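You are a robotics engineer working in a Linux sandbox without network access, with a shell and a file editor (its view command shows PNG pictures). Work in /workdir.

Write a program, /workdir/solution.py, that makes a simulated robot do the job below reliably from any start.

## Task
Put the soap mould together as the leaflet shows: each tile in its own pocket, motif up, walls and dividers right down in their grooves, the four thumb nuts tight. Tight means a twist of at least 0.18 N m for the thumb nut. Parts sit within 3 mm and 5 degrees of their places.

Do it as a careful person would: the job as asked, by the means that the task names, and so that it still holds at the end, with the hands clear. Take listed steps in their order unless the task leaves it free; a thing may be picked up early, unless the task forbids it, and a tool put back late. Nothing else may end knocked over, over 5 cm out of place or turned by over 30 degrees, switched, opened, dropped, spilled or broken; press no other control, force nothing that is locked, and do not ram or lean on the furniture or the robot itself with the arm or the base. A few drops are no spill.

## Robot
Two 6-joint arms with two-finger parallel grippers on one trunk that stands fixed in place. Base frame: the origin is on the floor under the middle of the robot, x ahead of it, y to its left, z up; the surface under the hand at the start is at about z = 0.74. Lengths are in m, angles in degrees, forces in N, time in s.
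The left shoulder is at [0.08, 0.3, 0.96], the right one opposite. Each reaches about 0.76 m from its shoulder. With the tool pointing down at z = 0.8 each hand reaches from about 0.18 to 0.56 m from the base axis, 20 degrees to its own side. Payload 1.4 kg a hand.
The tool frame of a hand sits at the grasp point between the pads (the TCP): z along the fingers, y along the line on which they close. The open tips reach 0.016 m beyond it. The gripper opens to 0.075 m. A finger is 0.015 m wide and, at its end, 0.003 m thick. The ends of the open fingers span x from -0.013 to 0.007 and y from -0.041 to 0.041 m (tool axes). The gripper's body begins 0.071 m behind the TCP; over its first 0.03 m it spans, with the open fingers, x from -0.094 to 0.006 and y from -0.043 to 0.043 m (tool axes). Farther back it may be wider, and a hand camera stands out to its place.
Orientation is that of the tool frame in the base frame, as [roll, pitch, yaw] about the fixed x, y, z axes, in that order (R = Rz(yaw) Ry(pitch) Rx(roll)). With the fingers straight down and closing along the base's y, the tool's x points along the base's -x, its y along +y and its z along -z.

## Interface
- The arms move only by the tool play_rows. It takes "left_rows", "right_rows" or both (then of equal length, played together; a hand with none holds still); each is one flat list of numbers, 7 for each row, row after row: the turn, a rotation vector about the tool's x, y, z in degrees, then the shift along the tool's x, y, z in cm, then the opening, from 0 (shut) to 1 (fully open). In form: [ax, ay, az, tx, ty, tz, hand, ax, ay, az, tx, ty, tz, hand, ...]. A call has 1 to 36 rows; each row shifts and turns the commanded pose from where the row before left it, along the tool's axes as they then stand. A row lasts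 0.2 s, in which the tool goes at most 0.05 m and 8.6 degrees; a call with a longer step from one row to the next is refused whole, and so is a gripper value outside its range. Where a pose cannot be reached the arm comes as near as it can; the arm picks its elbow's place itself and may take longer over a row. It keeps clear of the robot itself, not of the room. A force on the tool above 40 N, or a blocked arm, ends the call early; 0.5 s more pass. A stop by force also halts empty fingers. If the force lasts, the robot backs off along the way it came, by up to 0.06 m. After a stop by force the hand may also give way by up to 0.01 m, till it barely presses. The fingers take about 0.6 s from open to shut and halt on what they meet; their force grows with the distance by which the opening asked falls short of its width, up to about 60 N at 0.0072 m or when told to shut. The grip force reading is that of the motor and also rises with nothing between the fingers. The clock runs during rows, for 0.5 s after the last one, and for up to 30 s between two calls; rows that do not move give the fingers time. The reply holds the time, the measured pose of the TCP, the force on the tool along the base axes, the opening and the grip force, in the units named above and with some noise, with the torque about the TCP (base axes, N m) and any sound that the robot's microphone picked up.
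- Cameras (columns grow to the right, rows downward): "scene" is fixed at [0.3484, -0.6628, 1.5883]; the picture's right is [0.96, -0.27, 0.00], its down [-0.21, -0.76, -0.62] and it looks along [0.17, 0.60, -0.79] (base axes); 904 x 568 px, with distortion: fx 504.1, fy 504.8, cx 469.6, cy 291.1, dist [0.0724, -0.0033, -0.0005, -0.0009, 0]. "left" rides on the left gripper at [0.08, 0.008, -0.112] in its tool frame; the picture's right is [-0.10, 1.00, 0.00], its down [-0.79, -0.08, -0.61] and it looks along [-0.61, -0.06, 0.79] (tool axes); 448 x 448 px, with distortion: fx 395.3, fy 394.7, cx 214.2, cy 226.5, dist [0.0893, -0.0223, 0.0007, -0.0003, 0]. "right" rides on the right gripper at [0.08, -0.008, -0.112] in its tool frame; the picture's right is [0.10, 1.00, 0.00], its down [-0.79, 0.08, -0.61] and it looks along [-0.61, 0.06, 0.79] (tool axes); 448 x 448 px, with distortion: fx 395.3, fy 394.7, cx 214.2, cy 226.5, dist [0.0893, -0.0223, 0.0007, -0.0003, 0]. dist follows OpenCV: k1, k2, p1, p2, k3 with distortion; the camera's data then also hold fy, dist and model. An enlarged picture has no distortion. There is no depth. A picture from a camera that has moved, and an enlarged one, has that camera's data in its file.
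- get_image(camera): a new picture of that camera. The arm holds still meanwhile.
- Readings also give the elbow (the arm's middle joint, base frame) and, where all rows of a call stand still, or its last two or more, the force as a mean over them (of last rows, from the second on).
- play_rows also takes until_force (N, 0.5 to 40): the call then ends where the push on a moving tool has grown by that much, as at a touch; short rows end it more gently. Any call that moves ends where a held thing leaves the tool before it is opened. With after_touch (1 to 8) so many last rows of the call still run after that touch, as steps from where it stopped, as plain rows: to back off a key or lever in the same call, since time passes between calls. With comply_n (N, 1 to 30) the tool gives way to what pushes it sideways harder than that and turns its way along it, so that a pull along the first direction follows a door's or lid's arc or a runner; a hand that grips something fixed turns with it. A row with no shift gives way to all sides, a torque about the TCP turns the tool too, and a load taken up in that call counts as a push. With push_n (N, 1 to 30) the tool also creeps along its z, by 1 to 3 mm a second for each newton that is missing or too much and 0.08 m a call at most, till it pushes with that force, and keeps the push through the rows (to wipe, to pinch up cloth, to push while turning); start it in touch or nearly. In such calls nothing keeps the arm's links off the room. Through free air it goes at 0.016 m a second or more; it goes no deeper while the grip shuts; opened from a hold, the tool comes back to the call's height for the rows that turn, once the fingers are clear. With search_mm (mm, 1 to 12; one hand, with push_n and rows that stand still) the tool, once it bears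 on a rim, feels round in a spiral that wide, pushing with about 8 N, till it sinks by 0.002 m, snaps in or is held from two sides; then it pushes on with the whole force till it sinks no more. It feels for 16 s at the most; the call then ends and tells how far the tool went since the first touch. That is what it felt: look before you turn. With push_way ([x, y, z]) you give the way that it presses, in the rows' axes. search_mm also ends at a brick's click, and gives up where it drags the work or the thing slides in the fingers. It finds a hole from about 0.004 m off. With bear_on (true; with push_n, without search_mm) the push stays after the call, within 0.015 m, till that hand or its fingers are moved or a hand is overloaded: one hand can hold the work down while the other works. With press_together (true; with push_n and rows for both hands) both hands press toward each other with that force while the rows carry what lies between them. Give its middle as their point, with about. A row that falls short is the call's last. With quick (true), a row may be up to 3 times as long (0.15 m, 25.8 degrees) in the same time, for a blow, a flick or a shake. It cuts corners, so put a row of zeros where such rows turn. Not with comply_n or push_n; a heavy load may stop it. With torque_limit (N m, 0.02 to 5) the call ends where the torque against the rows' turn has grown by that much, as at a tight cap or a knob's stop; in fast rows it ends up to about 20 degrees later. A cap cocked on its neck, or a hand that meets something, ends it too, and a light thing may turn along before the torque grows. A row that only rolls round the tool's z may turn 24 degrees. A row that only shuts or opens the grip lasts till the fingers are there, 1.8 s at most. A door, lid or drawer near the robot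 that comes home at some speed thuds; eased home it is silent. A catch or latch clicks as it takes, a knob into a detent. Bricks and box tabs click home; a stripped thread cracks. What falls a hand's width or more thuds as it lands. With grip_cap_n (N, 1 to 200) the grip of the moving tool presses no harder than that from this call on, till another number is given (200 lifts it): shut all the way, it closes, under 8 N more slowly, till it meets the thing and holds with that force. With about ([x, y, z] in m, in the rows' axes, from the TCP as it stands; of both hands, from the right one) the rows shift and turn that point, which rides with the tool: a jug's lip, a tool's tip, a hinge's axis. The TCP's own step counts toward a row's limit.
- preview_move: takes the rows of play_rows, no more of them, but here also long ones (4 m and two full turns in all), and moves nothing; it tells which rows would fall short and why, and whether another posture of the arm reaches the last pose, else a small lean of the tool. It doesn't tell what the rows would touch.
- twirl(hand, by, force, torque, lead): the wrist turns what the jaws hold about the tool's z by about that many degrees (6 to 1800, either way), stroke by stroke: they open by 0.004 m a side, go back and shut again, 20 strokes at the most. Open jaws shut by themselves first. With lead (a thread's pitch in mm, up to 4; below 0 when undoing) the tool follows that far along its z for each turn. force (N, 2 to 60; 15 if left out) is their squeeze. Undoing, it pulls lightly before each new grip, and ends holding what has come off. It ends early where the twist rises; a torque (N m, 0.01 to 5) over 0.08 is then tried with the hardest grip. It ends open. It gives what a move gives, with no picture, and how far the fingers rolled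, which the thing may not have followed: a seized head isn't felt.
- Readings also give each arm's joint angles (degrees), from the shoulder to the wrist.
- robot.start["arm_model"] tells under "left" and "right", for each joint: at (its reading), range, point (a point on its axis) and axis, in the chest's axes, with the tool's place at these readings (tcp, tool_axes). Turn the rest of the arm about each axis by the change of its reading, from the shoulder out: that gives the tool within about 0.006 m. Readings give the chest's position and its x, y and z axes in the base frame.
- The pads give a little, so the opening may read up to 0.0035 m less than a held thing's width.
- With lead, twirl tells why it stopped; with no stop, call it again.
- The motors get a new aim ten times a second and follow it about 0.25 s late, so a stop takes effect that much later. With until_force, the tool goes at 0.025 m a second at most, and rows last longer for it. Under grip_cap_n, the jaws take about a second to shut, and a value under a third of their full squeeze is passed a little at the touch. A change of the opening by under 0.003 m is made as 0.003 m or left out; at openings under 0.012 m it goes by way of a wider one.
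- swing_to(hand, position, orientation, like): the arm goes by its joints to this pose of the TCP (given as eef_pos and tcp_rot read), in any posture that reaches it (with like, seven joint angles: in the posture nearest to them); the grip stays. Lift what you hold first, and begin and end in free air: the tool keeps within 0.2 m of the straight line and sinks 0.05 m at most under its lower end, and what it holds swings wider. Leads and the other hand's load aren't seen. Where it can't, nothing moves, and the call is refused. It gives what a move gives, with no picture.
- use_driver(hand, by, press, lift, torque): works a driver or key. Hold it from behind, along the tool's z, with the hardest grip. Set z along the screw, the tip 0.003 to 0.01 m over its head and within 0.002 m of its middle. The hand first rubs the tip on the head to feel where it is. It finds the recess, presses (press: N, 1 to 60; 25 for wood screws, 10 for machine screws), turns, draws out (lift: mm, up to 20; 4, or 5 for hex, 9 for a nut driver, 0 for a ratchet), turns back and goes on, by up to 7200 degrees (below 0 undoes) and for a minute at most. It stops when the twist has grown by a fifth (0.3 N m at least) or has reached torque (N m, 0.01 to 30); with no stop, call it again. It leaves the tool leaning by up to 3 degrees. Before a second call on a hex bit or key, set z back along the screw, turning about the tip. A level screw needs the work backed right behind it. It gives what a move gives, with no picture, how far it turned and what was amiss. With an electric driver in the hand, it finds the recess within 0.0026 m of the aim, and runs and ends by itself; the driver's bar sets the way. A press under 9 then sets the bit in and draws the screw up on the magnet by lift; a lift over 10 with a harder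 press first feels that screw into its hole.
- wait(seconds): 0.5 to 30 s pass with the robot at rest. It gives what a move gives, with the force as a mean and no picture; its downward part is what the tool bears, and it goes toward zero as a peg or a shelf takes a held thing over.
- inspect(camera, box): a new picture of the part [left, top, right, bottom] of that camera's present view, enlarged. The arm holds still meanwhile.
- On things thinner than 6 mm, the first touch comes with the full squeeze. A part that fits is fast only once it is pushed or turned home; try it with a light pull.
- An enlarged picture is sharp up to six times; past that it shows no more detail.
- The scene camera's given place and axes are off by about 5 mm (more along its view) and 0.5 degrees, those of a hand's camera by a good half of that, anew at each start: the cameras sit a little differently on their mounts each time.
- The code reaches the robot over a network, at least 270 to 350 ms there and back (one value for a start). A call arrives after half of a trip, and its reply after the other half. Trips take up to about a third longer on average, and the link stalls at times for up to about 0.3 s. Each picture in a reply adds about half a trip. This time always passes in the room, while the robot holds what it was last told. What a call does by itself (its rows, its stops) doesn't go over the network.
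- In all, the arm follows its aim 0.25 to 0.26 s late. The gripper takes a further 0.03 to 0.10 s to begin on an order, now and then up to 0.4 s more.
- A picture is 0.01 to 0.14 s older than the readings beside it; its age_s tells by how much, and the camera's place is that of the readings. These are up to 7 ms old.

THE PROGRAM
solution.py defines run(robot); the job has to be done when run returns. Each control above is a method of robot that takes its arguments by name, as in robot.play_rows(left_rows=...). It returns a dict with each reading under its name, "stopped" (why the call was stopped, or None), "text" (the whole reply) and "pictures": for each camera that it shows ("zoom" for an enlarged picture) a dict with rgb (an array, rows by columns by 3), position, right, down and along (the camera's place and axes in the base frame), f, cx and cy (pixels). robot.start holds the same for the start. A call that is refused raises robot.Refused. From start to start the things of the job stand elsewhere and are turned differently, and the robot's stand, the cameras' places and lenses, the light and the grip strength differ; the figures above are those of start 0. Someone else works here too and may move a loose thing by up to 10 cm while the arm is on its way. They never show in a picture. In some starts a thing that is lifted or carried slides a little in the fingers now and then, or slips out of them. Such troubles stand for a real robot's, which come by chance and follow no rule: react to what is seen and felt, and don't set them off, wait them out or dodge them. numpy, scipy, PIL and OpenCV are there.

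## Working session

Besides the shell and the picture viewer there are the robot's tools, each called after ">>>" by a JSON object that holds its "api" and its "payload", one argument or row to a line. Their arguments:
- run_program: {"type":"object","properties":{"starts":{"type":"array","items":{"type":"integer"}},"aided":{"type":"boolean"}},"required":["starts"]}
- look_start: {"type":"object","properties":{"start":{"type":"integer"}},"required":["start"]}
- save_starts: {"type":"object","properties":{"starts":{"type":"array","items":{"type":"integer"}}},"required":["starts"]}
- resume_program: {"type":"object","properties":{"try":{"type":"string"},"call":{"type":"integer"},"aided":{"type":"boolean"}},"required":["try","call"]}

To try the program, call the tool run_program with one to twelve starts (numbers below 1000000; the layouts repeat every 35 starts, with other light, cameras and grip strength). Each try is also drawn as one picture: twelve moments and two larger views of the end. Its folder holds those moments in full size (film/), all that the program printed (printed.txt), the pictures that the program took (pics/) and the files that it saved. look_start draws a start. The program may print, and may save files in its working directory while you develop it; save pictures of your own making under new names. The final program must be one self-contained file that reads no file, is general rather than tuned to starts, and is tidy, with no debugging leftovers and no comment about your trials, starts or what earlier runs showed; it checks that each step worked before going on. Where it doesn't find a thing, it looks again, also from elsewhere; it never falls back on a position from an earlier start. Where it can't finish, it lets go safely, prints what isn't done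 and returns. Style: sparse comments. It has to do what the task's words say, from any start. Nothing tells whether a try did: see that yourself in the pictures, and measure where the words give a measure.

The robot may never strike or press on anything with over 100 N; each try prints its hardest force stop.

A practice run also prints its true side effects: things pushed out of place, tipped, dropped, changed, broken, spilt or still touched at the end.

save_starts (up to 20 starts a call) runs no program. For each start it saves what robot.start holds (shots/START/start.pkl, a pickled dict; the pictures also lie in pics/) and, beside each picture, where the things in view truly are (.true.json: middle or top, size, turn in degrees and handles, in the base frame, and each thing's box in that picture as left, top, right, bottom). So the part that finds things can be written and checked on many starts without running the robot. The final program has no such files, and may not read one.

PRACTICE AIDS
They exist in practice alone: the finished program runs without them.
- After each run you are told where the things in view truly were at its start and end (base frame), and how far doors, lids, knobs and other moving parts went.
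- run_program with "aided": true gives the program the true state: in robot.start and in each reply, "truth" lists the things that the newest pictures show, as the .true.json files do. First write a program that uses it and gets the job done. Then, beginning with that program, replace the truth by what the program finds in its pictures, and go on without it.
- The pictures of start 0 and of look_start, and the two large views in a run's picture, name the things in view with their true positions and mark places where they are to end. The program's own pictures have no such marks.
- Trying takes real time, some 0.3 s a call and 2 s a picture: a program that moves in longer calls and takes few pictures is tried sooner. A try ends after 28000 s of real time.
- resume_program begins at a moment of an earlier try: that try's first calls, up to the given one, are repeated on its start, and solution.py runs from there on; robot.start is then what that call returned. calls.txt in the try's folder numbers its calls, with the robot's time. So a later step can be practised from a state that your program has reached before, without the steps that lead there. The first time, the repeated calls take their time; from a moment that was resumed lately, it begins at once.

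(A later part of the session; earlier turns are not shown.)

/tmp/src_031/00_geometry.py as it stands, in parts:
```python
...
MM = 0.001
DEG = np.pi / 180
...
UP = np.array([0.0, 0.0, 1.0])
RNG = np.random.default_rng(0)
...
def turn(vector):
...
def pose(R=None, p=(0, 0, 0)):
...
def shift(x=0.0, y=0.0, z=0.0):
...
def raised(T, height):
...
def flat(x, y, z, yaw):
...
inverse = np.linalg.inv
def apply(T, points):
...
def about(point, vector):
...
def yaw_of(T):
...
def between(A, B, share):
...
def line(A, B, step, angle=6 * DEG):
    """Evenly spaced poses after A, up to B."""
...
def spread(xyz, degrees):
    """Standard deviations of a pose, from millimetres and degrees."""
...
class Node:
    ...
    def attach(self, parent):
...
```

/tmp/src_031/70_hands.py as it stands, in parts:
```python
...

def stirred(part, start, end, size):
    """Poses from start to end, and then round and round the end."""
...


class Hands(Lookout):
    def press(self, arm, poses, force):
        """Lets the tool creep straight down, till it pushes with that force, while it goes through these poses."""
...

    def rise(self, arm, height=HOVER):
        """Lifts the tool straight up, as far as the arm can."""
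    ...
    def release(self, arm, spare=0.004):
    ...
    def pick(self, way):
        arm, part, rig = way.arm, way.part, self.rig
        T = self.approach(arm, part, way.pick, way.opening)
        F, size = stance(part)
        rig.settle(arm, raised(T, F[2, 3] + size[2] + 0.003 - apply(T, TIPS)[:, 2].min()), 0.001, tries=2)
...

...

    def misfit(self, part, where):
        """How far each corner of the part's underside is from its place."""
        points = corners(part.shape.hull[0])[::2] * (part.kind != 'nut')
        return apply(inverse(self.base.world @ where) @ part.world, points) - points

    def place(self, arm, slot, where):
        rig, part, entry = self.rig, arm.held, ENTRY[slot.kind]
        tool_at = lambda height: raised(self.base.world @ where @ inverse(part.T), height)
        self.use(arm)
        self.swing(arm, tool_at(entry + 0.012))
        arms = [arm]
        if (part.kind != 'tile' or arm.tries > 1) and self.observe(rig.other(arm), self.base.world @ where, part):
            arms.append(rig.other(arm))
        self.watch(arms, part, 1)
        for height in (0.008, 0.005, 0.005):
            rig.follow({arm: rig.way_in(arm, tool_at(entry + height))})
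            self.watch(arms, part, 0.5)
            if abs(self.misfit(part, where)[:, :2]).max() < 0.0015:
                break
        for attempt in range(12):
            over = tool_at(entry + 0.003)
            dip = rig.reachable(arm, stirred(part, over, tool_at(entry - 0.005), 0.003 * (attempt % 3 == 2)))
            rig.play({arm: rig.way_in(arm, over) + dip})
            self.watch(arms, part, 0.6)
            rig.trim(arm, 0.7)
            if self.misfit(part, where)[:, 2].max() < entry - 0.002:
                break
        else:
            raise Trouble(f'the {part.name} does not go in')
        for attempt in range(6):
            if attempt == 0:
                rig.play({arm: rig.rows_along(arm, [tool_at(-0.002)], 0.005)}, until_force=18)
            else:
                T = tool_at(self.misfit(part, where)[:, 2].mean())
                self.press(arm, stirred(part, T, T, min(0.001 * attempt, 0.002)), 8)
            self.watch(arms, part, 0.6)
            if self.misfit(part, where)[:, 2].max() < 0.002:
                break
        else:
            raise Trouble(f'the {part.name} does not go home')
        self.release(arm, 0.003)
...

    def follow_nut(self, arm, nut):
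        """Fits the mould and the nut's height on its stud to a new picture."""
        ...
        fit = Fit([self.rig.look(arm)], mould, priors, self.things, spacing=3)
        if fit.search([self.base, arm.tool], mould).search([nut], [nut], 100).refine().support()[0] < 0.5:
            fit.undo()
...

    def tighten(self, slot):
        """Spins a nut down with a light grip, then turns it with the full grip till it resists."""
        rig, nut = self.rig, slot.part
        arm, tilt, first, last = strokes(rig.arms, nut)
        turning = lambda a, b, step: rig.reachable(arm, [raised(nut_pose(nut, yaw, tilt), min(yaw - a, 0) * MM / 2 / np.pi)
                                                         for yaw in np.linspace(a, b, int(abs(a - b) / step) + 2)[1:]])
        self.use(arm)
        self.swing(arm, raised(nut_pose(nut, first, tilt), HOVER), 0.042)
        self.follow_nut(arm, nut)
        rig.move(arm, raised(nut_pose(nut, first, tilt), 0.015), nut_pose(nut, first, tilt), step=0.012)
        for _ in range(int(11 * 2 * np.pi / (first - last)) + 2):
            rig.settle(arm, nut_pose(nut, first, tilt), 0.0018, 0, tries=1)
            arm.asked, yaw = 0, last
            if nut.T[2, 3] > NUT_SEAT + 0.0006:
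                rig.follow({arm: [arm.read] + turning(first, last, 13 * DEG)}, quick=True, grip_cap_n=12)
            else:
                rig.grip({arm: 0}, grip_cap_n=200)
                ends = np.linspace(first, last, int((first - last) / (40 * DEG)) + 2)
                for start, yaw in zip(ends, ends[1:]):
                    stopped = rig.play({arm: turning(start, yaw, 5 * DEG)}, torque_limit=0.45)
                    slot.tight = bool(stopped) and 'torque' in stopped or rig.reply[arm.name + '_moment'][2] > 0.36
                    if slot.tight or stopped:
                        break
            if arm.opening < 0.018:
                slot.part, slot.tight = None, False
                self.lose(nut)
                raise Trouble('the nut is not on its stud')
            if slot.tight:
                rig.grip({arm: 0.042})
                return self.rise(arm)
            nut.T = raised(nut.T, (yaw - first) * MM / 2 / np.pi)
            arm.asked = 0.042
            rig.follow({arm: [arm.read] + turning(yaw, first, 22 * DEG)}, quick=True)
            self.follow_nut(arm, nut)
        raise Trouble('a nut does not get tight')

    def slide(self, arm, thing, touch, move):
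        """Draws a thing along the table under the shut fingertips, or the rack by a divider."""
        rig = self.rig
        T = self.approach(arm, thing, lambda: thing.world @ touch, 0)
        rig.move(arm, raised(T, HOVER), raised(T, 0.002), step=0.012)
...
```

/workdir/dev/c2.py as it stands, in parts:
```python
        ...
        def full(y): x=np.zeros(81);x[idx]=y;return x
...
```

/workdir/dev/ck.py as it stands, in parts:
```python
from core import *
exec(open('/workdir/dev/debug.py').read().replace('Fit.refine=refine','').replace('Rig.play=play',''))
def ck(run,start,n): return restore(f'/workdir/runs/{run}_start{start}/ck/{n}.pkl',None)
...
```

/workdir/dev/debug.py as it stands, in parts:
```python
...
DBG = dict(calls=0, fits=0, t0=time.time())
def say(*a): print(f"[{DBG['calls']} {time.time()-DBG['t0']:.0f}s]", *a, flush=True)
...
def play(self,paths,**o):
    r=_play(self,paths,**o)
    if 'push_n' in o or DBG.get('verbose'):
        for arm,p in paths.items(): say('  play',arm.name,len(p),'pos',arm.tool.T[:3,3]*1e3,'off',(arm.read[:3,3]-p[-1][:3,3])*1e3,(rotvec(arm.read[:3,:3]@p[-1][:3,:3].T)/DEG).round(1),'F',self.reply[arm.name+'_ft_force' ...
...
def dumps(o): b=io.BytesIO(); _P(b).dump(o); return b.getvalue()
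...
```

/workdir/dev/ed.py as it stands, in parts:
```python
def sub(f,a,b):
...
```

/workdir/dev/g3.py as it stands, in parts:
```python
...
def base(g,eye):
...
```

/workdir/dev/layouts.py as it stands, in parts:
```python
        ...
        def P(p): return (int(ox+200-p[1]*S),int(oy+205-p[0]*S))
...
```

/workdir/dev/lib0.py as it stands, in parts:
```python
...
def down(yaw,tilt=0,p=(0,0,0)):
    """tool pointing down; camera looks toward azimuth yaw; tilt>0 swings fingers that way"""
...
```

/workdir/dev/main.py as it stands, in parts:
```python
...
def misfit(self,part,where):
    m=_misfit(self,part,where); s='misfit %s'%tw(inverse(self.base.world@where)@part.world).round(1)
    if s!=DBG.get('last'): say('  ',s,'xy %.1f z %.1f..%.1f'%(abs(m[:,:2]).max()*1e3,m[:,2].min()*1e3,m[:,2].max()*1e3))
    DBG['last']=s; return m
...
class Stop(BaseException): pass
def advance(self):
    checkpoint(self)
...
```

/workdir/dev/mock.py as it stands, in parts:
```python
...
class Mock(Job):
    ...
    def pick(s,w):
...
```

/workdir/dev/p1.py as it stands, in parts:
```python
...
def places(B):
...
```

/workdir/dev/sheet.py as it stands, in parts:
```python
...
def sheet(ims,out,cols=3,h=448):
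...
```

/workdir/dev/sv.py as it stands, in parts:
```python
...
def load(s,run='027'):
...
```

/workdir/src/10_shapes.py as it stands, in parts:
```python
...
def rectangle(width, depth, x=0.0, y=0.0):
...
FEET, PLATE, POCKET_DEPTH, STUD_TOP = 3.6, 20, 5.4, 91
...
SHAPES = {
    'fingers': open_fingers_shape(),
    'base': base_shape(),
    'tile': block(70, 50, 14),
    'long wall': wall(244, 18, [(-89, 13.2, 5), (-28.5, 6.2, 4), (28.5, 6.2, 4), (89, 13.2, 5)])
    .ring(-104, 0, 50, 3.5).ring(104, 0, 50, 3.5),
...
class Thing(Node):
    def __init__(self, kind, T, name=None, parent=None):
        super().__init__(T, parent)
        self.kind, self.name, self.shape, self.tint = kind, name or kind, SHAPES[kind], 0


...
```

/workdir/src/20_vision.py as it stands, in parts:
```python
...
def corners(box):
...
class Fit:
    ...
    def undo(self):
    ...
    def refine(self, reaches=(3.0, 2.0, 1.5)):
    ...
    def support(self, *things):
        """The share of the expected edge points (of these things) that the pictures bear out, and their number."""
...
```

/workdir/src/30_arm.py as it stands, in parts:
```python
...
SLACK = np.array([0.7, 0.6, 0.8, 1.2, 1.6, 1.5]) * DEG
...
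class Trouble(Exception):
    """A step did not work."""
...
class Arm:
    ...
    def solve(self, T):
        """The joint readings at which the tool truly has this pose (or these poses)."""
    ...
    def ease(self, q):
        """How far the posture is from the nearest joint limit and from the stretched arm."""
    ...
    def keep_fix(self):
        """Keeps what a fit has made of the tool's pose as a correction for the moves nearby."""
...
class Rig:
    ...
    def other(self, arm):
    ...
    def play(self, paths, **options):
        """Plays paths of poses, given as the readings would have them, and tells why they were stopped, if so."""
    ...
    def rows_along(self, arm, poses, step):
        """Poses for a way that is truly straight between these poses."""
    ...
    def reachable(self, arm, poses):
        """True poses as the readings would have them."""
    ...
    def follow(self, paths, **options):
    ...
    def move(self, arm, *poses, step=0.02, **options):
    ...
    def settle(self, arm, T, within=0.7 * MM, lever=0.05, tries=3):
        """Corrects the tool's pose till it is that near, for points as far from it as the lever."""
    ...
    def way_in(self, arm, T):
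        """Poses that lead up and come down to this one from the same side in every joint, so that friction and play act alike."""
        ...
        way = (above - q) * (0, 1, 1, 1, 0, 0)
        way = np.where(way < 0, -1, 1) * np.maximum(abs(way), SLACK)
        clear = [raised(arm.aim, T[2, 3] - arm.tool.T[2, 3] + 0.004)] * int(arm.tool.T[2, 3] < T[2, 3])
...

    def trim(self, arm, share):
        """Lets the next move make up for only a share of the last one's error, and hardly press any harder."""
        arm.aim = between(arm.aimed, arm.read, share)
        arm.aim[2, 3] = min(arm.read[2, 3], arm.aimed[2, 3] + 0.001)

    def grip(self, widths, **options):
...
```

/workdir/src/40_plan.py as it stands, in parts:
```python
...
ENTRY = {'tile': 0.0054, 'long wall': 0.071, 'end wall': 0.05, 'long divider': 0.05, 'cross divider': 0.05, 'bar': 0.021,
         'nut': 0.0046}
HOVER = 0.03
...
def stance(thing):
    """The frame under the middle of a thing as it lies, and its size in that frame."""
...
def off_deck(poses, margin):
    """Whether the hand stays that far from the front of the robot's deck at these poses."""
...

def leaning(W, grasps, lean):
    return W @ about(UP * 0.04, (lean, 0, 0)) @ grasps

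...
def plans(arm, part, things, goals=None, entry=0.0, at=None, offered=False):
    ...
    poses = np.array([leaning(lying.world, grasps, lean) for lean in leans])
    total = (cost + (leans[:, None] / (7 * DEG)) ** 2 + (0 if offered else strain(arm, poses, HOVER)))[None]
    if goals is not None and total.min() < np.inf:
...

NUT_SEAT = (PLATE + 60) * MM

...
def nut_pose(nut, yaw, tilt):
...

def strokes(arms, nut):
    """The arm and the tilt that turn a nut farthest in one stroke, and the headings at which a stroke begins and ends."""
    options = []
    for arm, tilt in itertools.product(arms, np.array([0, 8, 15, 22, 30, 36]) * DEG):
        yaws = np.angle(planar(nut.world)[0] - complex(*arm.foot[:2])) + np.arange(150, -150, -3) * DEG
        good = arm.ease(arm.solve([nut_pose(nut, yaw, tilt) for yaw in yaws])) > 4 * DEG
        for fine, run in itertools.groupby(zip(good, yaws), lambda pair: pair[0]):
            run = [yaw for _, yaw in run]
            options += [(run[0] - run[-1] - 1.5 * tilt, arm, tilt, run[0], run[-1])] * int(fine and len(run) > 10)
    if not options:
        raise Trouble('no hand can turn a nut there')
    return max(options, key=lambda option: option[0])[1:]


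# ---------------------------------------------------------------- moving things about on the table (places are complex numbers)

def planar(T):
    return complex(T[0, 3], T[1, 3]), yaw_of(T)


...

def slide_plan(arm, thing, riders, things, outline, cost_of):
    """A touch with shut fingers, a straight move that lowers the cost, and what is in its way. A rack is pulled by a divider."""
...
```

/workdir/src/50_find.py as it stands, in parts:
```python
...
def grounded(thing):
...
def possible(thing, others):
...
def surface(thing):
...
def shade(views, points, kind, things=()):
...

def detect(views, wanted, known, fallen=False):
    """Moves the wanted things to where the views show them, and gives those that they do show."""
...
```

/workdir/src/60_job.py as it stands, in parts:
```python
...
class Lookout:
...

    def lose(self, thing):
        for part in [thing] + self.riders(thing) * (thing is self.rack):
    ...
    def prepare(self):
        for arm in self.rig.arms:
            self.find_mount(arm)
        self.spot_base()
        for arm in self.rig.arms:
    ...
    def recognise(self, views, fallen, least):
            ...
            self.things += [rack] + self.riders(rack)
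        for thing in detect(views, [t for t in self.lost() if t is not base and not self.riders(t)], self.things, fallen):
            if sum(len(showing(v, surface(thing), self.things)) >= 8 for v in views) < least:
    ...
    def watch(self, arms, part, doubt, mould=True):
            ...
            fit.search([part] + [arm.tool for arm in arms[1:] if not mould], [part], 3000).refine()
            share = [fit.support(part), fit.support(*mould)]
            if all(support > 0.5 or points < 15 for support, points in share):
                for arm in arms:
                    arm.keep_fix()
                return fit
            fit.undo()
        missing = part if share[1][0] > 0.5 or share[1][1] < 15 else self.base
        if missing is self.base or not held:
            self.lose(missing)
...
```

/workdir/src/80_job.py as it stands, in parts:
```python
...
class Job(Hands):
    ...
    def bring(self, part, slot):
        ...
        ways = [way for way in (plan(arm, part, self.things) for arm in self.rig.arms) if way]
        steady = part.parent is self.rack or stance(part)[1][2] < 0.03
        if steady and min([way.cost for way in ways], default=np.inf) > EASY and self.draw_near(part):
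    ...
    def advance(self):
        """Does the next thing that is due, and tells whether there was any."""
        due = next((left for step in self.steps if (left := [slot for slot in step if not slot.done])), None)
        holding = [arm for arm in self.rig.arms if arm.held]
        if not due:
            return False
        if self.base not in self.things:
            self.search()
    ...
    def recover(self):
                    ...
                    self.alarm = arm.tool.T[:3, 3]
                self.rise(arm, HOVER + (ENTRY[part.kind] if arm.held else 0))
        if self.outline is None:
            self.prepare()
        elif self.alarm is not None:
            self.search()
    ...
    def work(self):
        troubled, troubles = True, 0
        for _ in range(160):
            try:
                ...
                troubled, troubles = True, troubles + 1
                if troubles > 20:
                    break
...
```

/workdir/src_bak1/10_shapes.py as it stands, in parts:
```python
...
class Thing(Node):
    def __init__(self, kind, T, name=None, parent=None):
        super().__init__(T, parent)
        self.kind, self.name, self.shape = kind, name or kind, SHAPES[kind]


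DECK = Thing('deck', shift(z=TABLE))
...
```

```bash
cd /workdir && cp -r src /tmp/src_040 && cat dev/ed.py && cat > /tmp/e1.py <<'EOF'
from ed import sub
import re
s=open('src/70_hands.py').read()
a=s.index('def stirred'); b=s.index('class Hands')
s=s[:a]+'''def spiral(part, T, radius, rows):
    """Poses that circle in on this one; a long part is also turned to and fro."""
    middle, length = (T @ part.T)[:3, 3], part.shape.size[0]
    twist = UP * 1.2 / length * (length > 0.1)
    return [shift(r * np.cos(k), r * np.sin(k)) @ about(middle, twist * r * np.sin(0.6 * k)) @ T
            for r, k in zip(np.linspace(radius, 0, rows), np.arange(rows) * np.pi / 4 + RNG.uniform(0, 6))]


'''+s[b:]
a=s.index('    def misfit'); b=s.index('    def follow_nut')
s=s[:a]+'''    def misfit(self, part, where):
        """How far the corners of the part's underside are beside their places, and how high the lowest and the highest are."""
        points = corners(part.shape.hull[0])[::2] * (part.kind != 'nut')
        off = apply(inverse(self.base.world @ where) @ part.world, points) - points
        return abs(off[:, :2]).max(), off[:, 2].min(), off[:, 2].max()

    def seated(self, part, where):
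        aside, low, high = self.misfit(part, where)
        return aside < 0.004 and low < 0.0035 and high < min(0.55 * ENTRY[part.kind], 0.005)

    def fix(self, part, slot, where):
        slot.part, part.parent, part.T = part, self.base, where.copy()

    def holding(self, arm, where, height):
        """The tool's pose that has its part that high over a place, as level as the arm's reach allows."""
        goal = self.base.world @ where
        tilt = np.cross(UP, (inverse(goal) @ arm.held.world)[:3, 2])
        poses = raised(np.array([goal @ pose(turn(share * tilt)) for share in (0, 0.3, 0.6, 1)]) @ inverse(arm.held.T), height)
        return poses[np.minimum(arm.ease(arm.solve(poses)), -3 * DEG).argmax()]

    def place(self, arm, slot, where):
        """Sets a part over its place while both cameras watch, dips it till it enters, and then works it home."""
        rig, part, entry = self.rig, arm.held, ENTRY[slot.kind]
        tool_at = functools.partial(self.holding, arm, where)
        self.use(arm)
        self.swing(arm, tool_at(entry + 0.012))
        arms = [arm] + [rig.other(arm)] * self.observe(rig.other(arm), self.base.world @ where, part)
        self.watch(arms, part, 1)
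        for height in (0.008, 0.005, 0.005):
            rig.follow({arm: rig.way_in(arm, tool_at(entry + height))})
            self.watch(arms, part, 0.5)
            if self.misfit(part, where)[0] < 0.0015:
                break
        dips = pushes = 0
        while not self.seated(part, where):
            aside, low, high = self.misfit(part, where)
            if dips > 10 or pushes > 5:
                raise Trouble(f'the {part.name} does not go home')
            if aside < 0.004 and high < entry - 0.0015:
                if pushes:
                    self.press(arm, spiral(part, tool_at((low + high) / 2), min(0.001 * pushes, 0.002), 16), 8)
                else:
                    rig.play({arm: rig.rows_along(arm, [tool_at(-0.002)], 0.005)}, until_force=18)
                pushes += 1
            elif part.kind == 'tile' and aside < 0.004 and dips % 3:
                level = lambda T: flat(*T[:2, 3], 0, yaw_of(T))
                self.press(arm, spiral(part, level(self.base.world @ where) @ inverse(level(part.world)) @ arm.tool.T, 0.005, 32), 6)
                dips += 1
            else:
                if dips:
                    rig.trim(arm, 0.7, low < entry + 0.0015)
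                over, under = tool_at(entry + 0.003), tool_at(entry - 0.005)
                dip = line(over, under, 0.003) + spiral(part, under, 0.003, 20 * (dips % 3 == 2))
                rig.play({arm: rig.way_in(arm, over) + rig.reachable(arm, dip)})
                dips += 1
            self.watch(arms, part, 0.6)
        self.release(arm, 0.003)
        part.T = self.base.world @ where
        self.rise(arm)
        part.attach(self.base)
        self.watch(arms, part, 0.6)
        if not self.seated(part, where):
            part.attach(None)
            raise Trouble(f'the {part.name} does not sit right')
        self.fix(part, slot, where)

'''+s[b:]
open('src/70_hands.py','w').write(s)
sub('30','''    def trim(self, arm, share):
        """Lets the next move make up for only a share of the last one's error, and hardly press any harder."""
        arm.aim = between(arm.aimed, arm.read, share)
        arm.aim[2, 3] = min(arm.read[2, 3], arm.aimed[2, 3] + 0.001)
''','''    def trim(self, arm, share, touching):
        """Lets the next move make up for only a share of the last one's error and, after a touch, hardly press any harder."""
        arm.aim = between(arm.aimed, arm.read, share)
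        arm.aim[2, 3] = min(arm.read[2, 3], arm.aimed[2, 3] + (0.001 if touching else np.inf))
''')
sub('30','np.maximum(abs(way), SLACK)','np.clip(abs(way), SLACK, 4 * DEG)')
EOF
PYTHONPATH=dev python /tmp/e1.py; grep -n "aimed" src/*.py
```

```text
def sub(f,a,b):
    import glob
    f=glob.glob(f'/workdir/src/{f}*')[0] if '/' not in f else f
    s=open(f).read(); assert s.count(a)==1,(f,a[:60],s.count(a)); open(f,'w').write(s.replace(a,b))
src/30_arm.py:39:        self.q = self.read = self.aim = self.aimed = self.opening = self.held = self.width = None
src/30_arm.py:189:                arm.aimed = arm.read if stopped else aim
src/30_arm.py:196:                arm.aim = arm.aimed
src/30_arm.py:248:        arm.aim = between(arm.aimed, arm.read, share)
src/30_arm.py:249:        arm.aim[2, 3] = min(arm.read[2, 3], arm.aimed[2, 3] + (0.001 if touching else np.inf))
```

```bash
cd /workdir && cat > /tmp/e2.py <<'EOF'
from ed import sub
s=open('src/70_hands.py').read()
a=s.index('    def tighten'); b=s.index('    def slide')
s=s[:a]+'''    def tighten(self, slot):
        """Spins a nut down with a light grip, then turns it with the full grip till it resists."""
        rig, nut = self.rig, slot.part
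        nut.handled += 1
        arm, tilt, first, last, entry = strokes(rig.arms, nut)
        turning = lambda a, b, step: [arm.read] + rig.reachable(arm, [
            raised(nut_pose(nut, yaw, tilt), min(yaw - a, 0) * PITCH) for yaw in np.linspace(a, b, int(abs(a - b) / step) + 2)[1:]])
        twist = lambda: rig.reply[arm.name + '_moment'][2]
        self.use(arm)
        self.swing(arm, raised(nut_pose(nut, entry, tilt), HOVER), 0.042)
        self.follow_nut(arm, nut)
        rig.move(arm, raised(nut_pose(nut, entry, tilt), 0.015), nut_pose(nut, entry, tilt), step=0.012)
        start, idle = entry, [0.1]
        for _ in range(int(11 * 2 * np.pi / (first - last)) + 3):
            rig.settle(arm, nut_pose(nut, start, tilt), 0.0018, 0, tries=1)
            arm.asked, yaw = 0, last
            if nut.T[2, 3] > NUT_SEAT + 0.0006:
                stopped = rig.play({arm: turning(start, last, 13 * DEG)}, quick=True, grip_cap_n=12)
                idle.append(twist())
            else:
                rig.grip({arm: 0}, grip_cap_n=200)
                ends = np.linspace(start, last, int((start - last) / (40 * DEG)) + 2)
                for begin, yaw in zip(ends, ends[1:]):
                    stopped = rig.play({arm: turning(begin, yaw, 5 * DEG)[1:]}, torque_limit=0.45)
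                    slot.tight = 'torque' in (stopped or '') or twist() > max(np.median(idle), 0.1) + 0.26
                    if slot.tight or stopped:
                        break
            if stopped:
                yaw = last + (yaw_of(arm.tool.T @ inverse(nut_pose(nut, last, tilt))) + 0.3) % (2 * np.pi) - 0.3
            elif arm.opening < 0.018:
                slot.part, slot.tight = None, False
                self.lose(nut)
                raise Trouble('the nut is not on its stud')
            nut.T[2, 3] = max(nut.T[2, 3] + (yaw - start) * PITCH, NUT_SEAT)
            start = entry if slot.tight else first
            if stopped or slot.tight or nut.T[2, 3] < NUT_SEAT + 0.001:
                rig.grip({arm: 0.042})
            arm.asked = 0.042
            rig.follow({arm: turning(yaw, start, 22 * DEG)}, quick=True)
            if slot.tight:
                return self.rise(arm)
            self.follow_nut(arm, nut)
        raise Trouble('a nut does not get tight')

'''+s[b:]
open('src/70_hands.py','w').write(s)
sub('70','refine().support()[0] < 0.5:','refine().support()[0] < 0.42:')
sub('40','NUT_SEAT = (PLATE + 60) * MM','NUT_SEAT, PITCH = (PLATE + 60) * MM, MM / (2 * np.pi)')
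s=open('src/40_plan.py').read()
a=s.index('def strokes'); b=s.index('# ---------------------------------------------------------------- moving things')
s=s[:a]+'''def strokes(arms, nut):
    """The arm and tilt that turn a nut farthest in one stroke; the headings at which strokes begin and end, and the hand comes down."""
    options = []
    for arm, tilt in itertools.product(arms, np.array([0, 8, 15, 22, 30, 36]) * DEG):
        yaws = np.angle(planar(nut.world)[0] - complex(*arm.foot[:2])) + np.arange(150, -150, -3) * DEG
        poses = np.array([nut_pose(nut, yaw, tilt) for yaw in yaws])
        on, over = arm.ease(arm.solve([poses, raised(poses, HOVER)]))
        for fine, run in itertools.groupby(range(len(yaws)), ((on > 4 * DEG) & off_deck(poses, 0.003)).__getitem__):
            run = list(run)
            entry = max(run[:len(run) // 2 + 1], key=lambda i: min(over[i], 5 * DEG))
            if fine and len(run) > 10 and over[entry] > -2 * DEG:
                worth = 3 * DEG * len(run) - 1.5 * tilt + 0.3 * whim(nut)
                options.append((worth, arm, tilt, yaws[run[0]], yaws[run[-1]], yaws[entry]))
    if not options:
        raise Trouble('no hand can turn a nut there')
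    return max(options, key=lambda option: option[0])[1:]


'''+s[b:]
open('src/40_plan.py','w').write(s)
sub('40','''def leaning(W, grasps, lean):''','''def whim(part, count=None):
    """Random costs that vary the ways to handle a part after several attempts."""
    return RNG.random(count) * np.clip(part.handled - 2, 0, 4)


def leaning(W, grasps, lean):''')
sub('40','total = (cost + (leans','total = (cost + whim(part, len(cost)) + (leans')
sub('10','''        self.kind, self.name, self.shape, self.tint = kind, name or kind, SHAPES[kind], 0
''','''        self.kind, self.name, self.shape = kind, name or kind, SHAPES[kind]
        self.tint = self.handled = 0
''')
sub('70','''        arm, part, rig = way.arm, way.part, self.rig
''','''        arm, part, rig = way.arm, way.part, self.rig
        part.handled += 1
''')
sub('60','''            share = [fit.support(part), fit.support(*mould)]
            if all(support > 0.5 or points < 15 for support, points in share):
                for arm in arms:
                    arm.keep_fix()
                return fit
            fit.undo()
        missing = part if share[1][0] > 0.5 or share[1][1] < 15 else self.base
''','''            shares = (fit.support(part), 0.33 if part.kind == 'nut' else 0.48), (fit.support(*mould), 0.45 * bool(mould))
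            part_seen, mould_seen = (support >= least or points < 15 for (support, points), least in shares)
            if part_seen and mould_seen:
                for arm in arms:
                    arm.keep_fix()
                return
            fit.undo()
        missing = part if mould_seen else self.base
''')
EOF
PYTHONPATH=dev python /tmp/e2.py; cat dev/mock.py; cat dev/build.py
```

```text
from core import *
from layouts import things as tt
class R:
    class Refused(Exception): pass
    def __init__(s,n): s.start=pickle.load(open(f'/workdir/shots/{n}/start.pkl','rb'))
def xy(T): return '(%.2f,%.2f,%.0f)'%(T[0,3],T[1,3],yaw_of(T)/DEG)
class Mock(Job):
    def setup(s,n):
        T=truth_things(tt(n)); s.log=[]
        for t in [s.base,s.rack]+s.parts:
            u=[u for u in T if u.name==t.name]
            if u and t.kind!='nut':
                T.remove(u[0]); t.T=u[0].T if t.parent is None else inverse(s.rack.T)@u[0].T; s.things.append(t)
        rng=np.random.default_rng(n); x0=min(footprint(t).real.min() for t in s.things)
        for t in s.lost():
            for k in range(999):
                c=complex(rng.uniform(max(x0,.23),x0+.1+k*3e-4),rng.uniform(-.1-k*1e-3,.15) if t.kind=='nut' else rng.uniform(-.5,-.1))
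                if gaps(t.shape.size,np.array([c]),0,s.things).min()>.018: break
            t.T=flat(c.real,c.imag,TABLE,0); s.things.append(t)
        s.outline,s.rack_home=border(s.things),s.rack.T
    def pick(s,w):
        w.arm.tool.T=w.pick(); w.part.attach(w.arm.tool); w.part.T=inverse(w.grasp); w.arm.held,w.arm.width,w.arm.tries=w.part,w.width-.001,0; s.c=w.cost
    def put_down(s,arm,goal):
        p=arm.held; arm.held=None; p.parent=None; p.T=goal; s.log.append(f'PUT {p.name}{xy(goal)}:{s.c:.0f}')
    def place(s,arm,slot,where):
        p=arm.held; arm.held=None; p.parent=s.base; p.T=where.copy(); slot.part=p; s.log.append(f'{p.name[0]}{arm.name[0].upper()}{s.c:.0f}')
    def hand_over(s,g,t,W): s.pick(t); s.log.append('HANDOVER '+t.part.name)
    def tighten(s,slot):
        arm,tilt,a,b=strokes(s.rig.arms,slot.part); slot.tight=True; s.log[-1]+='/%.0f'%((a-b)/DEG)
    def slide(s,arm,thing,touch,move):
        s.log.append(f'SLIDE {thing.name}{(move[:2,3]*100).round().astype(int).tolist()}t%.0f'%(np.arccos(-touch[2,2])/DEG)); thing.T=move@thing.T
    def drag_base(s,target):
        studs=[np.r_[sl.poses[0][:2,3],.062] for sl in s.steps[-1]]
        for share in (1,.6,.3):
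            goal=between(s.base.world,target,share)
            if base_drag(s.rig.arms,s.base,goal,studs,s.around(s.base,*s.riders(s.base))): break
        else: raise Trouble('no drag '+xy(s.base.T)+xy(target))
        s.log.append(f'BASE{xy(s.base.T)}>{xy(goal)}'+('' if share==1 else str(share))); s.base.T=goal
    def search(s): pass
if __name__=='__main__':
  for n in list(map(int,sys.argv[1:])) or range(35):
    j=Mock(R(n)); j.setup(n); t0=time.time(); ok='OK'
    try:
        for i in range(90):
            if not j.advance(): break
        else: ok='LOOP'
    except Trouble as e: ok='FAIL '+str(e)
    print(n,ok,'%.0fs'%(time.time()-t0),' '.join(j.log)[:420],'rack %.0f'%(gap(j.rack.T,j.rack_home)[0]*1e3),flush=True)
import glob,sys
def source(extra=()):
    return ''.join(open(f).read() for f in sorted(glob.glob('/workdir/src/*.py')))+''.join('\n'+open(f).read() for f in extra)
if __name__=='__main__':
    open('/workdir/solution.py','w').write(source(sys.argv[1:]).rstrip()+'\n')
```

```bash
cd /workdir && cat > /tmp/e3.py <<'EOF'
from ed import sub
sub('60','''    def lose(self, thing):''','''    def due(self):
        return next((left for step in self.steps if (left := [slot for slot in step if not slot.done])), [])

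    def lose(self, thing):''')
sub('60','''        for thing in detect(views, [t for''','''        for slot in [slot for slot in self.due() if fallen and not slot.part and base in self.things]:
            for part in [t for t in self.lost() if t.name == slot.name][:1]:
                self.things += [part] * find_at(views, part, base.world @ slot.poses[0], self.things)
        for thing in detect(views, [t for''')
sub('50','''def detect(views''','''def find_at(views, part, T, known):
    """Moves a part to about this pose if the views show it there, and tells whether they do."""
    trial = Thing(part.kind, T)
    value = examine(views, trial, spread((1, 1, 3), 0.7), known)
    found = bool(value > 0.66 and shade(best_views(views, trial), surface(trial), part.kind, known) > 0.25 and possible(trial, known))
    part.T = trial.T if found else part.T
    return found


def detect(views''')
sub('80','''        due = next((left for step in self.steps if (left := [slot for slot in step if not slot.done])), None)
        holding = [arm for arm in self.rig.arms if arm.held]
        if not due:
            return False
''','''        self.adopt()
        due, holding = self.due(), [arm for arm in self.rig.arms if arm.held]
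        if not due:
            return False
''')
sub('80','''    def advance(self):''','''    def adopt(self):
        """Counts parts that turn out to lie in their places."""
        for slot, part in itertools.product(self.due(), self.loose()):
            for where in slot.poses:
                if not slot.part and part.parent is None and part.name == slot.name and self.seated(part, where):
                    self.fix(part, slot, where)

    def advance(self):''')
sub('80','steady = part.parent is self.rack or stance(part)[1][2] < 0.03','steady = part.parent is self.rack or grounded(part) and stance(part)[1][2] < 0.03')
sub('80','''        for arm in self.rig.arms:
            part = arm.held
            if part and (''','''        for arm in sorted(self.rig.arms, key=lambda arm: bool(arm.held)):
            part = arm.held
            if part and (''')
sub('80','''                self.rise(arm, HOVER + (ENTRY[part.kind] if arm.held else 0))
''','''                self.rise(arm, HOVER + (ENTRY[part.kind] if arm.held else 0))
            if self.rig.other(arm).held and not arm.held:
                self.park(arm)
''')
sub('80','range(160)','range(240)')
sub('80','troubles > 20','troubles > 36')
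sub('dev/mock.py','arm,tilt,a,b=strokes','arm,tilt,a,b,_=strokes')
sub('dev/mock.py','w.arm.tool.T=w.pick();','w.part.handled+=1; w.arm.tool.T=w.pick();')
s=open('dev/main.py').read()
s=s.replace("'xy %.1f z %.1f..%.1f'%(abs(m[:,:2]).max()*1e3,m[:,2].min()*1e3,m[:,2].max()*1e3))","'xy %.1f z %.1f..%.1f'%tuple(np.array(m)*1e3))")
s=s.replace("if s!=DBG.get('last'):","if s!=DBG.get('last') and m[0]<0.03:")
open('dev/main.py','w').write(s)
s=open('dev/debug.py').read()
s=s.replace("if 'push_n' in o or DBG.get('verbose'):","if 'torque_limit' in o or o.get('grip_cap_n')==12:\n        for arm in paths: say('  twist',*o.values(),self.reply[arm.name+'_moment'],'w %.1f'%(arm.opening*1e3),self.reply[arm.name+'_finger_force'])\n    if 'push_n' in o or DBG.get('verbose'):")
open('dev/debug.py','w').write(s)
open('dev/o.py','w').write("DBG['limit']=6500\n")
EOF
PYTHONPATH=dev python /tmp/e3.py && cd dev && (timeout 560 python mock.py 21 29 31 0 8 6 14 2>&1 | tail -20)
```

```text
21 FAIL no hand can bring the bar to its place 6s PUT nut(0.49,0.45,2):0 PUT nut(0.48,-0.35,-61):0 PUT nut(0.50,0.21,27):0 PUT nut(0.54,0.42,103):0 BASE(0.54,0.04,-91)>(0.46,0.03,-92) yR2 oR2 pR4 tR3 pR2 bR2 lL5 lL0 eL1 eL0 lL10 PUT nut(0.44,0.45,57):0 SLIDE rack[-23, -1]t21 cL1 cL1 SLIDE rack[23, 1]t14 bR6 SLIDE bar[-4, 11]t48 SLIDE bar[-4, -5]t32 SLIDE bar[-3, 3]t25 rack 4
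29 OK 4s PUT nut(0.44,0.35,55):0 PUT nut(0.47,-0.27,7):0 PUT nut(0.33,-0.34,11):0 PUT nut(0.45,-0.32,-38):0 BASE(0.51,-0.06,-90)>(0.41,-0.04,-89) yR2 oR2 pR3 tR3 pR2 bR2 lL5 lL0 eL4 eL0 SLIDE rack[-11, 2]t26 lL0 cL1 cL5 SLIDE rack[11, -2]t19 bR5 SLIDE bar[-12, -20]t34 bR1 nL0/222 nR0/234 nR0/234 nR0/234 rack 1
31 FAIL no hand can bring the cross divider to its place 6s PUT nut(0.33,-0.33,-19):0 PUT nut(0.55,-0.25,-19):0 PUT nut(0.52,-0.36,0):0 PUT nut(0.39,-0.46,-59):0 BASE(0.55,-0.08,-1)>(0.42,-0.09,8) PUT long wall(0.40,0.20,-95):0 BASE(0.42,-0.09,8)>(0.43,-0.04,1) yR2 oR2 pR3 tR3 pR2 bR2 lL1 lL3 eL3 eL0 lL3 rack 0
0 OK 5s PUT nut(0.51,0.21,-67):0 PUT nut(0.31,-0.03,-175):0 BASE(0.47,0.01,-91)>(0.45,0.02,-88) yR2 oR2 pR3 tR3 pR2 bR2 lL3 lL0 eL1 eL0 lL0 cL2 SLIDE rack[-9, 2]t18 cL1 SLIDE rack[9, -2]t4 bR1 SLIDE bar[-12, -18]t25 bR4 nL0/222 nR1/156 nL0/234 nR0/234 rack 4
8 OK 6s BASE(0.46,-0.05,86)>(0.42,-0.02,91) yR2 pR2 tR2 PUT blue(0.33,-0.23,-36):0 bR3 PUT purple(0.33,-0.25,-76):0 pR3 PUT orange(0.32,-0.25,95):0 oR2 lL1 PUT long wall(0.32,-0.25,127):13 lR3 eL0 eL2 lL0 cL1 cL1 bR2 SLIDE bar[-6, 0]t10 bR1 nR1/234 nL0/234 nR0/225 nL4/222 rack 0
6 FAIL no hand can bring the bar to its place 4s yR2 oR2 pR2 tR2 pR2 bR2 lL3 PUT long wall(0.33,-0.37,-56):18 lR0 eL2 eR6 lR3 cL3 SLIDE rack[-7, 1]t14 cR4 SLIDE rack[7, -1]t3 bR1 rack 2
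14 OK 4s PUT nut(0.44,-0.16,-74):0 PUT nut(0.50,0.29,58):0 PUT nut(0.52,0.46,124):0 BASE(0.46,0.08,-89)>(0.41,0.07,-81) oR2 pR3 tR3 bR2 pL3 PUT yellow(0.35,-0.22,-60):0 yR2 lL0 lL0 eL0 eL0 lL1 cL4 PUT nut(0.44,0.46,163):0 SLIDE rack[-9, -3]t27 cL1 SLIDE rack[9, 3]t12 bR1 bR9 nL0/234 nR1/144 nL0/240 nL1/234 rack 6
```

```bash
cd /workdir && cat dev/layouts.py | head -30; cat > /tmp/e4.py <<'EOF'
from ed import sub
sub('dev/mock.py','''    try:
        for i in range(90):
            if not j.advance(): break
        else: ok='LOOP'
    except Trouble as e: ok='FAIL '+str(e)
''','''    bad=0
    for i in range(120):
        try:
            if not j.advance(): break
        except Trouble as e:
            bad+=1; j.log.append('!'+str(e)[:40])
            if bad>5: ok='FAIL'; pickle.dump([(t.kind,t.name,t.world) for t in j.things],open(f'/tmp/fail{n}.pkl','wb')); j.rig.robot=j.rig.reply=None; open(f'/tmp/job{n}.pkl','wb').write(dumps(j)); break
    else: ok='LOOP'
''')
sub('dev/mock.py',"' '.join(j.log)[:420]","' '.join(j.log)[-int(os.environ.get('W',420)):]")
EOF
PYTHONPATH=dev python /tmp/e4.py; cat dev/core.py; cd dev; python mock.py 6 21 31 | cut -c1-600; python - <<'EOF'
from core import *
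from layouts import things as tt
for n in (6,21,31):
    print(n,[(t['name'][:10],np.round(t['centre'][:2],2).tolist(),round(t['yaw'])) for t in tt(n) if 'tile' not in t['name']])
EOF
```

```text
import json,pickle,numpy as np,cv2
def things(s):
    t=json.load(open(f'/workdir/shots/{s}/pics/000_scene.true.json'))['things']
    for c in ['left','right']:
        for x in json.load(open(f'/workdir/shots/{s}/pics/000_{c}.true.json'))['things']:
            if not any(y['name']==x['name'] and y['centre']==x['centre'] for y in t): t.append(x)
    return t
if __name__=='__main__':
    S=230
    W=np.full((9*190,4*400,3),255,np.uint8)
    for s in range(35):
        ox,oy=(s%4)*400,(s//4)*190
        def P(p): return (int(ox+200-p[1]*S),int(oy+205-p[0]*S))
        for sg in (1,-1):
            pts=[P((0.06+0.52*np.cos(a),sg*0.3+0.52*np.sin(a))) for a in np.linspace(-1.4,1.4,30)]
            cv2.polylines(W,[np.array(pts)],False,(200,200,255))
        for x in things(s):
            a=np.radians(x['yaw']);R=np.array([[np.cos(a),-np.sin(a)],[np.sin(a),np.cos(a)]])
            c=np.array([[1,1],[1,-1],[-1,-1],[-1,1]])*np.array(x['size'][:2])/2@R.T+x['centre'][:2]
            cv2.polylines(W,[np.array([P(p) for p in c])],True,(0,0,0))
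            if x['name']=='mould base': cv2.circle(W,P(R@[0,-0.1]+x['centre'][:2]),3,(0,0,255),-1)
        cv2.putText(W,str(s),(ox+10,oy+30),0,0.7,(255,0,0))
    cv2.imwrite('/workdir/pics/layouts.png',W)
    st={}
    for s in range(35):
        for x in things(s):
            c=x['centre']; st.setdefault(x['name'],[]).append([c[0],c[1],np.hypot(c[0]-.06,c[1]-.3),np.hypot(c[0]-.06,c[1]+.3),x['yaw']%180])
    for k,v in st.items():
        v=np.array(v); print(k,len(v),v.min(0).round(2),v.max(0).round(2))
import sys,pickle,time,glob,json; sys.path.insert(0,'/workdir/dev')
for _f in sorted(glob.glob('/workdir/src/*.py')): exec(compile(open(_f).read(),_f,'exec'))
from sheet import sheet
np.set_printoptions(precision=3,suppress=True,linewidth=170)
def overlay(view,edges,k=1):
    im=view.rgb[...,::-1].copy(); im[view.free==0]=im[view.free==0]//2+np.uint8([40,0,0])
    im=cv2.resize(im,None,fx=k,fy=k,interpolation=cv2.INTER_CUBIC)
    for e in edges:
        if e.view is not view or not len(e.owner): continue
        if not hasattr(e,'clear'): e.locate({}).measure(1.5)
        for u,c,o in zip(e.uv,e.clear,e.offset):
            x,y=np.round((u+.5)*k-.5).astype(int)
            im[max(y,0):max(y+2,0),max(x,0):max(x+2,0)]=(255,0,255) if c>.2 and abs(o)<1 else (255,255,0)
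    return im
def truth_things(truth,rack=True):
    out=[]
    for t in truth:
        n=t['name']; kind={'mould base':'base','clamp bar':'bar','thumb nut':'nut'}.get(n,'tile' if 'tile' in n else n)
        out.append(Thing(kind,flat(*t['centre'][:2],t['foot_top_z'][0],(t['yaw']+90*(kind=='tile'))*DEG),n.split()[0] if kind=='tile' else kind))
    D=[t for t in out if 'divider' in t.kind]
    if rack and len(D)==3:
        T=D[0].T.copy(); T[:3,3]=np.mean([d.T[:3,3] for d in D],0)-(0,0,.006); out.append(Thing('rack',T))
    return out
def tw(T): return to_twist(T)*[1e3,1e3,1e3,57.3,57.3,57.3]
6 [('mould base', [0.47, -0.17], 8), ('long wall', [0.22, 0.13], -95), ('end wall', [0.34, 0.09], 94), ('cross divi', [0.54, 0.11], -98), ('clamp bar', [0.46, -0.42], -90), ('long wall', [0.29, 0.06], 94), ('end wall', [0.41, 0.16], -102), ('cross divi', [0.58, 0.11], -98), ('clamp bar', [0.58, -0.5], 108), ('long divid', [0.5, 0.12], -98)]
21 [('mould base', [0.54, 0.04], -91), ('long wall', [0.4, 0.33], -90), ('end wall', [0.5, 0.34], 96), ('cross divi', [0.65, 0.34], -94), ('clamp bar', [0.74, 0.08], -111), ('long wall', [0.45, 0.34], 94), ('end wall', [0.55, 0.29], -91), ('cross divi', [0.69, 0.34], -94), ('clamp bar', [0.71, -0.22], 39), ('long divid', [0.61, 0.34], -94)]
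31 [('mould base', [0.55, -0.08], -1), ('long wall', [0.34, 0.22], -88), ('end wall', [0.44, 0.17], 80), ('cross divi', [0.62, 0.13], -91), ('clamp bar', [0.6, -0.42], -90), ('long wall', [0.39, 0.17], 90), ('end wall', [0.5, 0.17], -84), ('cross divi', [0.66, 0.13], -91), ('clamp bar', [0.78, -0.39], 90), ('long divid', [0.58, 0.13], -91)]Traceback (most recent call last):
  File "/workdir/dev/mock.py", line 51, in <module>
    print(n,ok,'%.0fs'%(time.time()-t0),' '.join(j.log)[-int(os.environ.get('W',420)):],'rack %.0f'%(gap(j.rack.T,j.rack_home)[0]*1e3),flush=True)
                                                             ^^
NameError: name 'os' is not defined. Did you mean: 'ok'? Or did you forget to import 'os'?
```

```bash
cd /workdir && sed -i 's/^from core import \*/from core import *\nimport os/' dev/mock.py && python - <<'EOF'
s=open('/workdir/dev/mock.py').read()
s=s.replace("; j.rig.robot=j.rig.reply=None; open(f'/tmp/job{n}.pkl','wb').write(dumps(j))","")
open('/workdir/dev/mock.py','w').write(s)
EOF
cat > dev/top.py <<'EOF'
from core import *
def top(things,name,outline=None):
    S=900; W=np.full((700,1250,3),255,np.uint8); P=lambda p:(int(625-p[1]*S),int(830-p[0]*S))
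    for sg in (1,-1):
        for r in (.5,.65): cv2.polylines(W,[np.array([P((0.06+r*np.cos(a),sg*0.3+r*np.sin(a))) for a in np.linspace(-1.4,1.4,60)])],False,(200,200,255))
    if outline is not None: cv2.polylines(W,[np.array([P((c.real,c.imag)) for c in outline])],True,(0,200,0))
    for t in things:
        F,size=stance(t); cv2.polylines(W,[np.array([P(apply(F,np.r_[c,0])) for c in rectangle(*size[:2])])],True,(0,0,0))
    cv2.imwrite(name,W)
if __name__=='__main__':
    fs=[]
    for n in sys.argv[1:]:
        top([Thing(k,T) for k,_,T in pickle.load(open(f'/tmp/fail{n}.pkl','rb'))],f'/tmp/top{n}.png'); fs.append(f'/tmp/top{n}.png')
    sheet(2,350,fs)
EOF
cd dev; cat sheet.py; W=330 python mock.py 6 21 31
```

```text
import sys,cv2,numpy as np
def sheet(ims,out,cols=3,h=448):
    ims=[cv2.resize(i,(int(i.shape[1]*h/i.shape[0]),h),interpolation=cv2.INTER_AREA if i.shape[0]>h else cv2.INTER_CUBIC) for i in ims]
    w=max(i.shape[1] for i in ims); rows=(len(ims)+cols-1)//cols
    W=np.zeros((rows*h,cols*w,3),np.uint8)
    for k,i in enumerate(ims): W[k//cols*h:k//cols*h+h,k%cols*w:k%cols*w+i.shape[1]]=i
    cv2.imwrite(out,W)
if __name__=='__main__':
    cols,h=int(sys.argv[1]),int(sys.argv[2])
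    ims=[]
    for f in sys.argv[3:]:
        i=cv2.imread(f); cv2.putText(i,f.split('/')[-1][:-4],(4,14),0,.45,(0,255,255)); ims.append(i)
    sheet(ims,'/workdir/pics/s.png',cols,h)
6 OK 6s yR2 oR2 pR2 tR2 pR2 bR2 lL3 PUT long wall(0.41,-0.02,5):9 lR0 eL2 eR6 lR3 cL3 SLIDE rack[-7, 1]t16 cR4 SLIDE rack[6, -1]t0 bR1 !no hand can bring the bar to its place PUT nut(0.34,-0.36,-124):0 PUT nut(0.40,-0.36,-177):0 PUT nut(0.36,-0.41,-43):1 BASE(0.47,-0.17,8)>(0.40,-0.08,12) bR3 nR0/234 nR1/186 nR0/240 nR0/225 rack 6
21 FAIL 13s L1 cL1 SLIDE rack[22, 2]t8 bR6 SLIDE bar[-12, 10]t47 !no hand can bring the bar to its place BASE(0.46,-0.01,-89)>(0.46,-0.02,-91) !no hand can bring the bar to its place !no hand can bring the bar to its place !no hand can bring the bar to its place !no hand can bring the bar to its place !no hand can bring the bar to its place rack 12
31 OK 5s 40,-0.33,50):0 PUT nut(0.34,-0.34,-41):0 PUT nut(0.54,-0.24,-89):0 PUT nut(0.52,-0.35,-74):0 BASE(0.55,-0.08,-1)>(0.43,-0.08,5) yR2 oR2 pR3 tR3 pR2 bR2 lL1 lR1 eL4 eL0 lL3 SLIDE rack[-13, 3]t21 cL1 cL1 SLIDE rack[13, -2]t7 PUT nut(0.48,-0.33,-78):0 SLIDE bar[-6, -1]t7 bR2 SLIDE bar[-23, -1]t53 bR2 nR0/234 nR1/144 nR0/234 nR0/222 rack 8
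```

```bash
cd /workdir/dev && python -c "
from top import *
top([Thing(k,T) for k,_,T in pickle.load(open('/tmp/fail21.pkl','rb'))],'/tmp/top21.png')
sheet([cv2.imread('/tmp/top21.png')],'/workdir/pics/s.png',1,450)"
```

```text
(no output)
```

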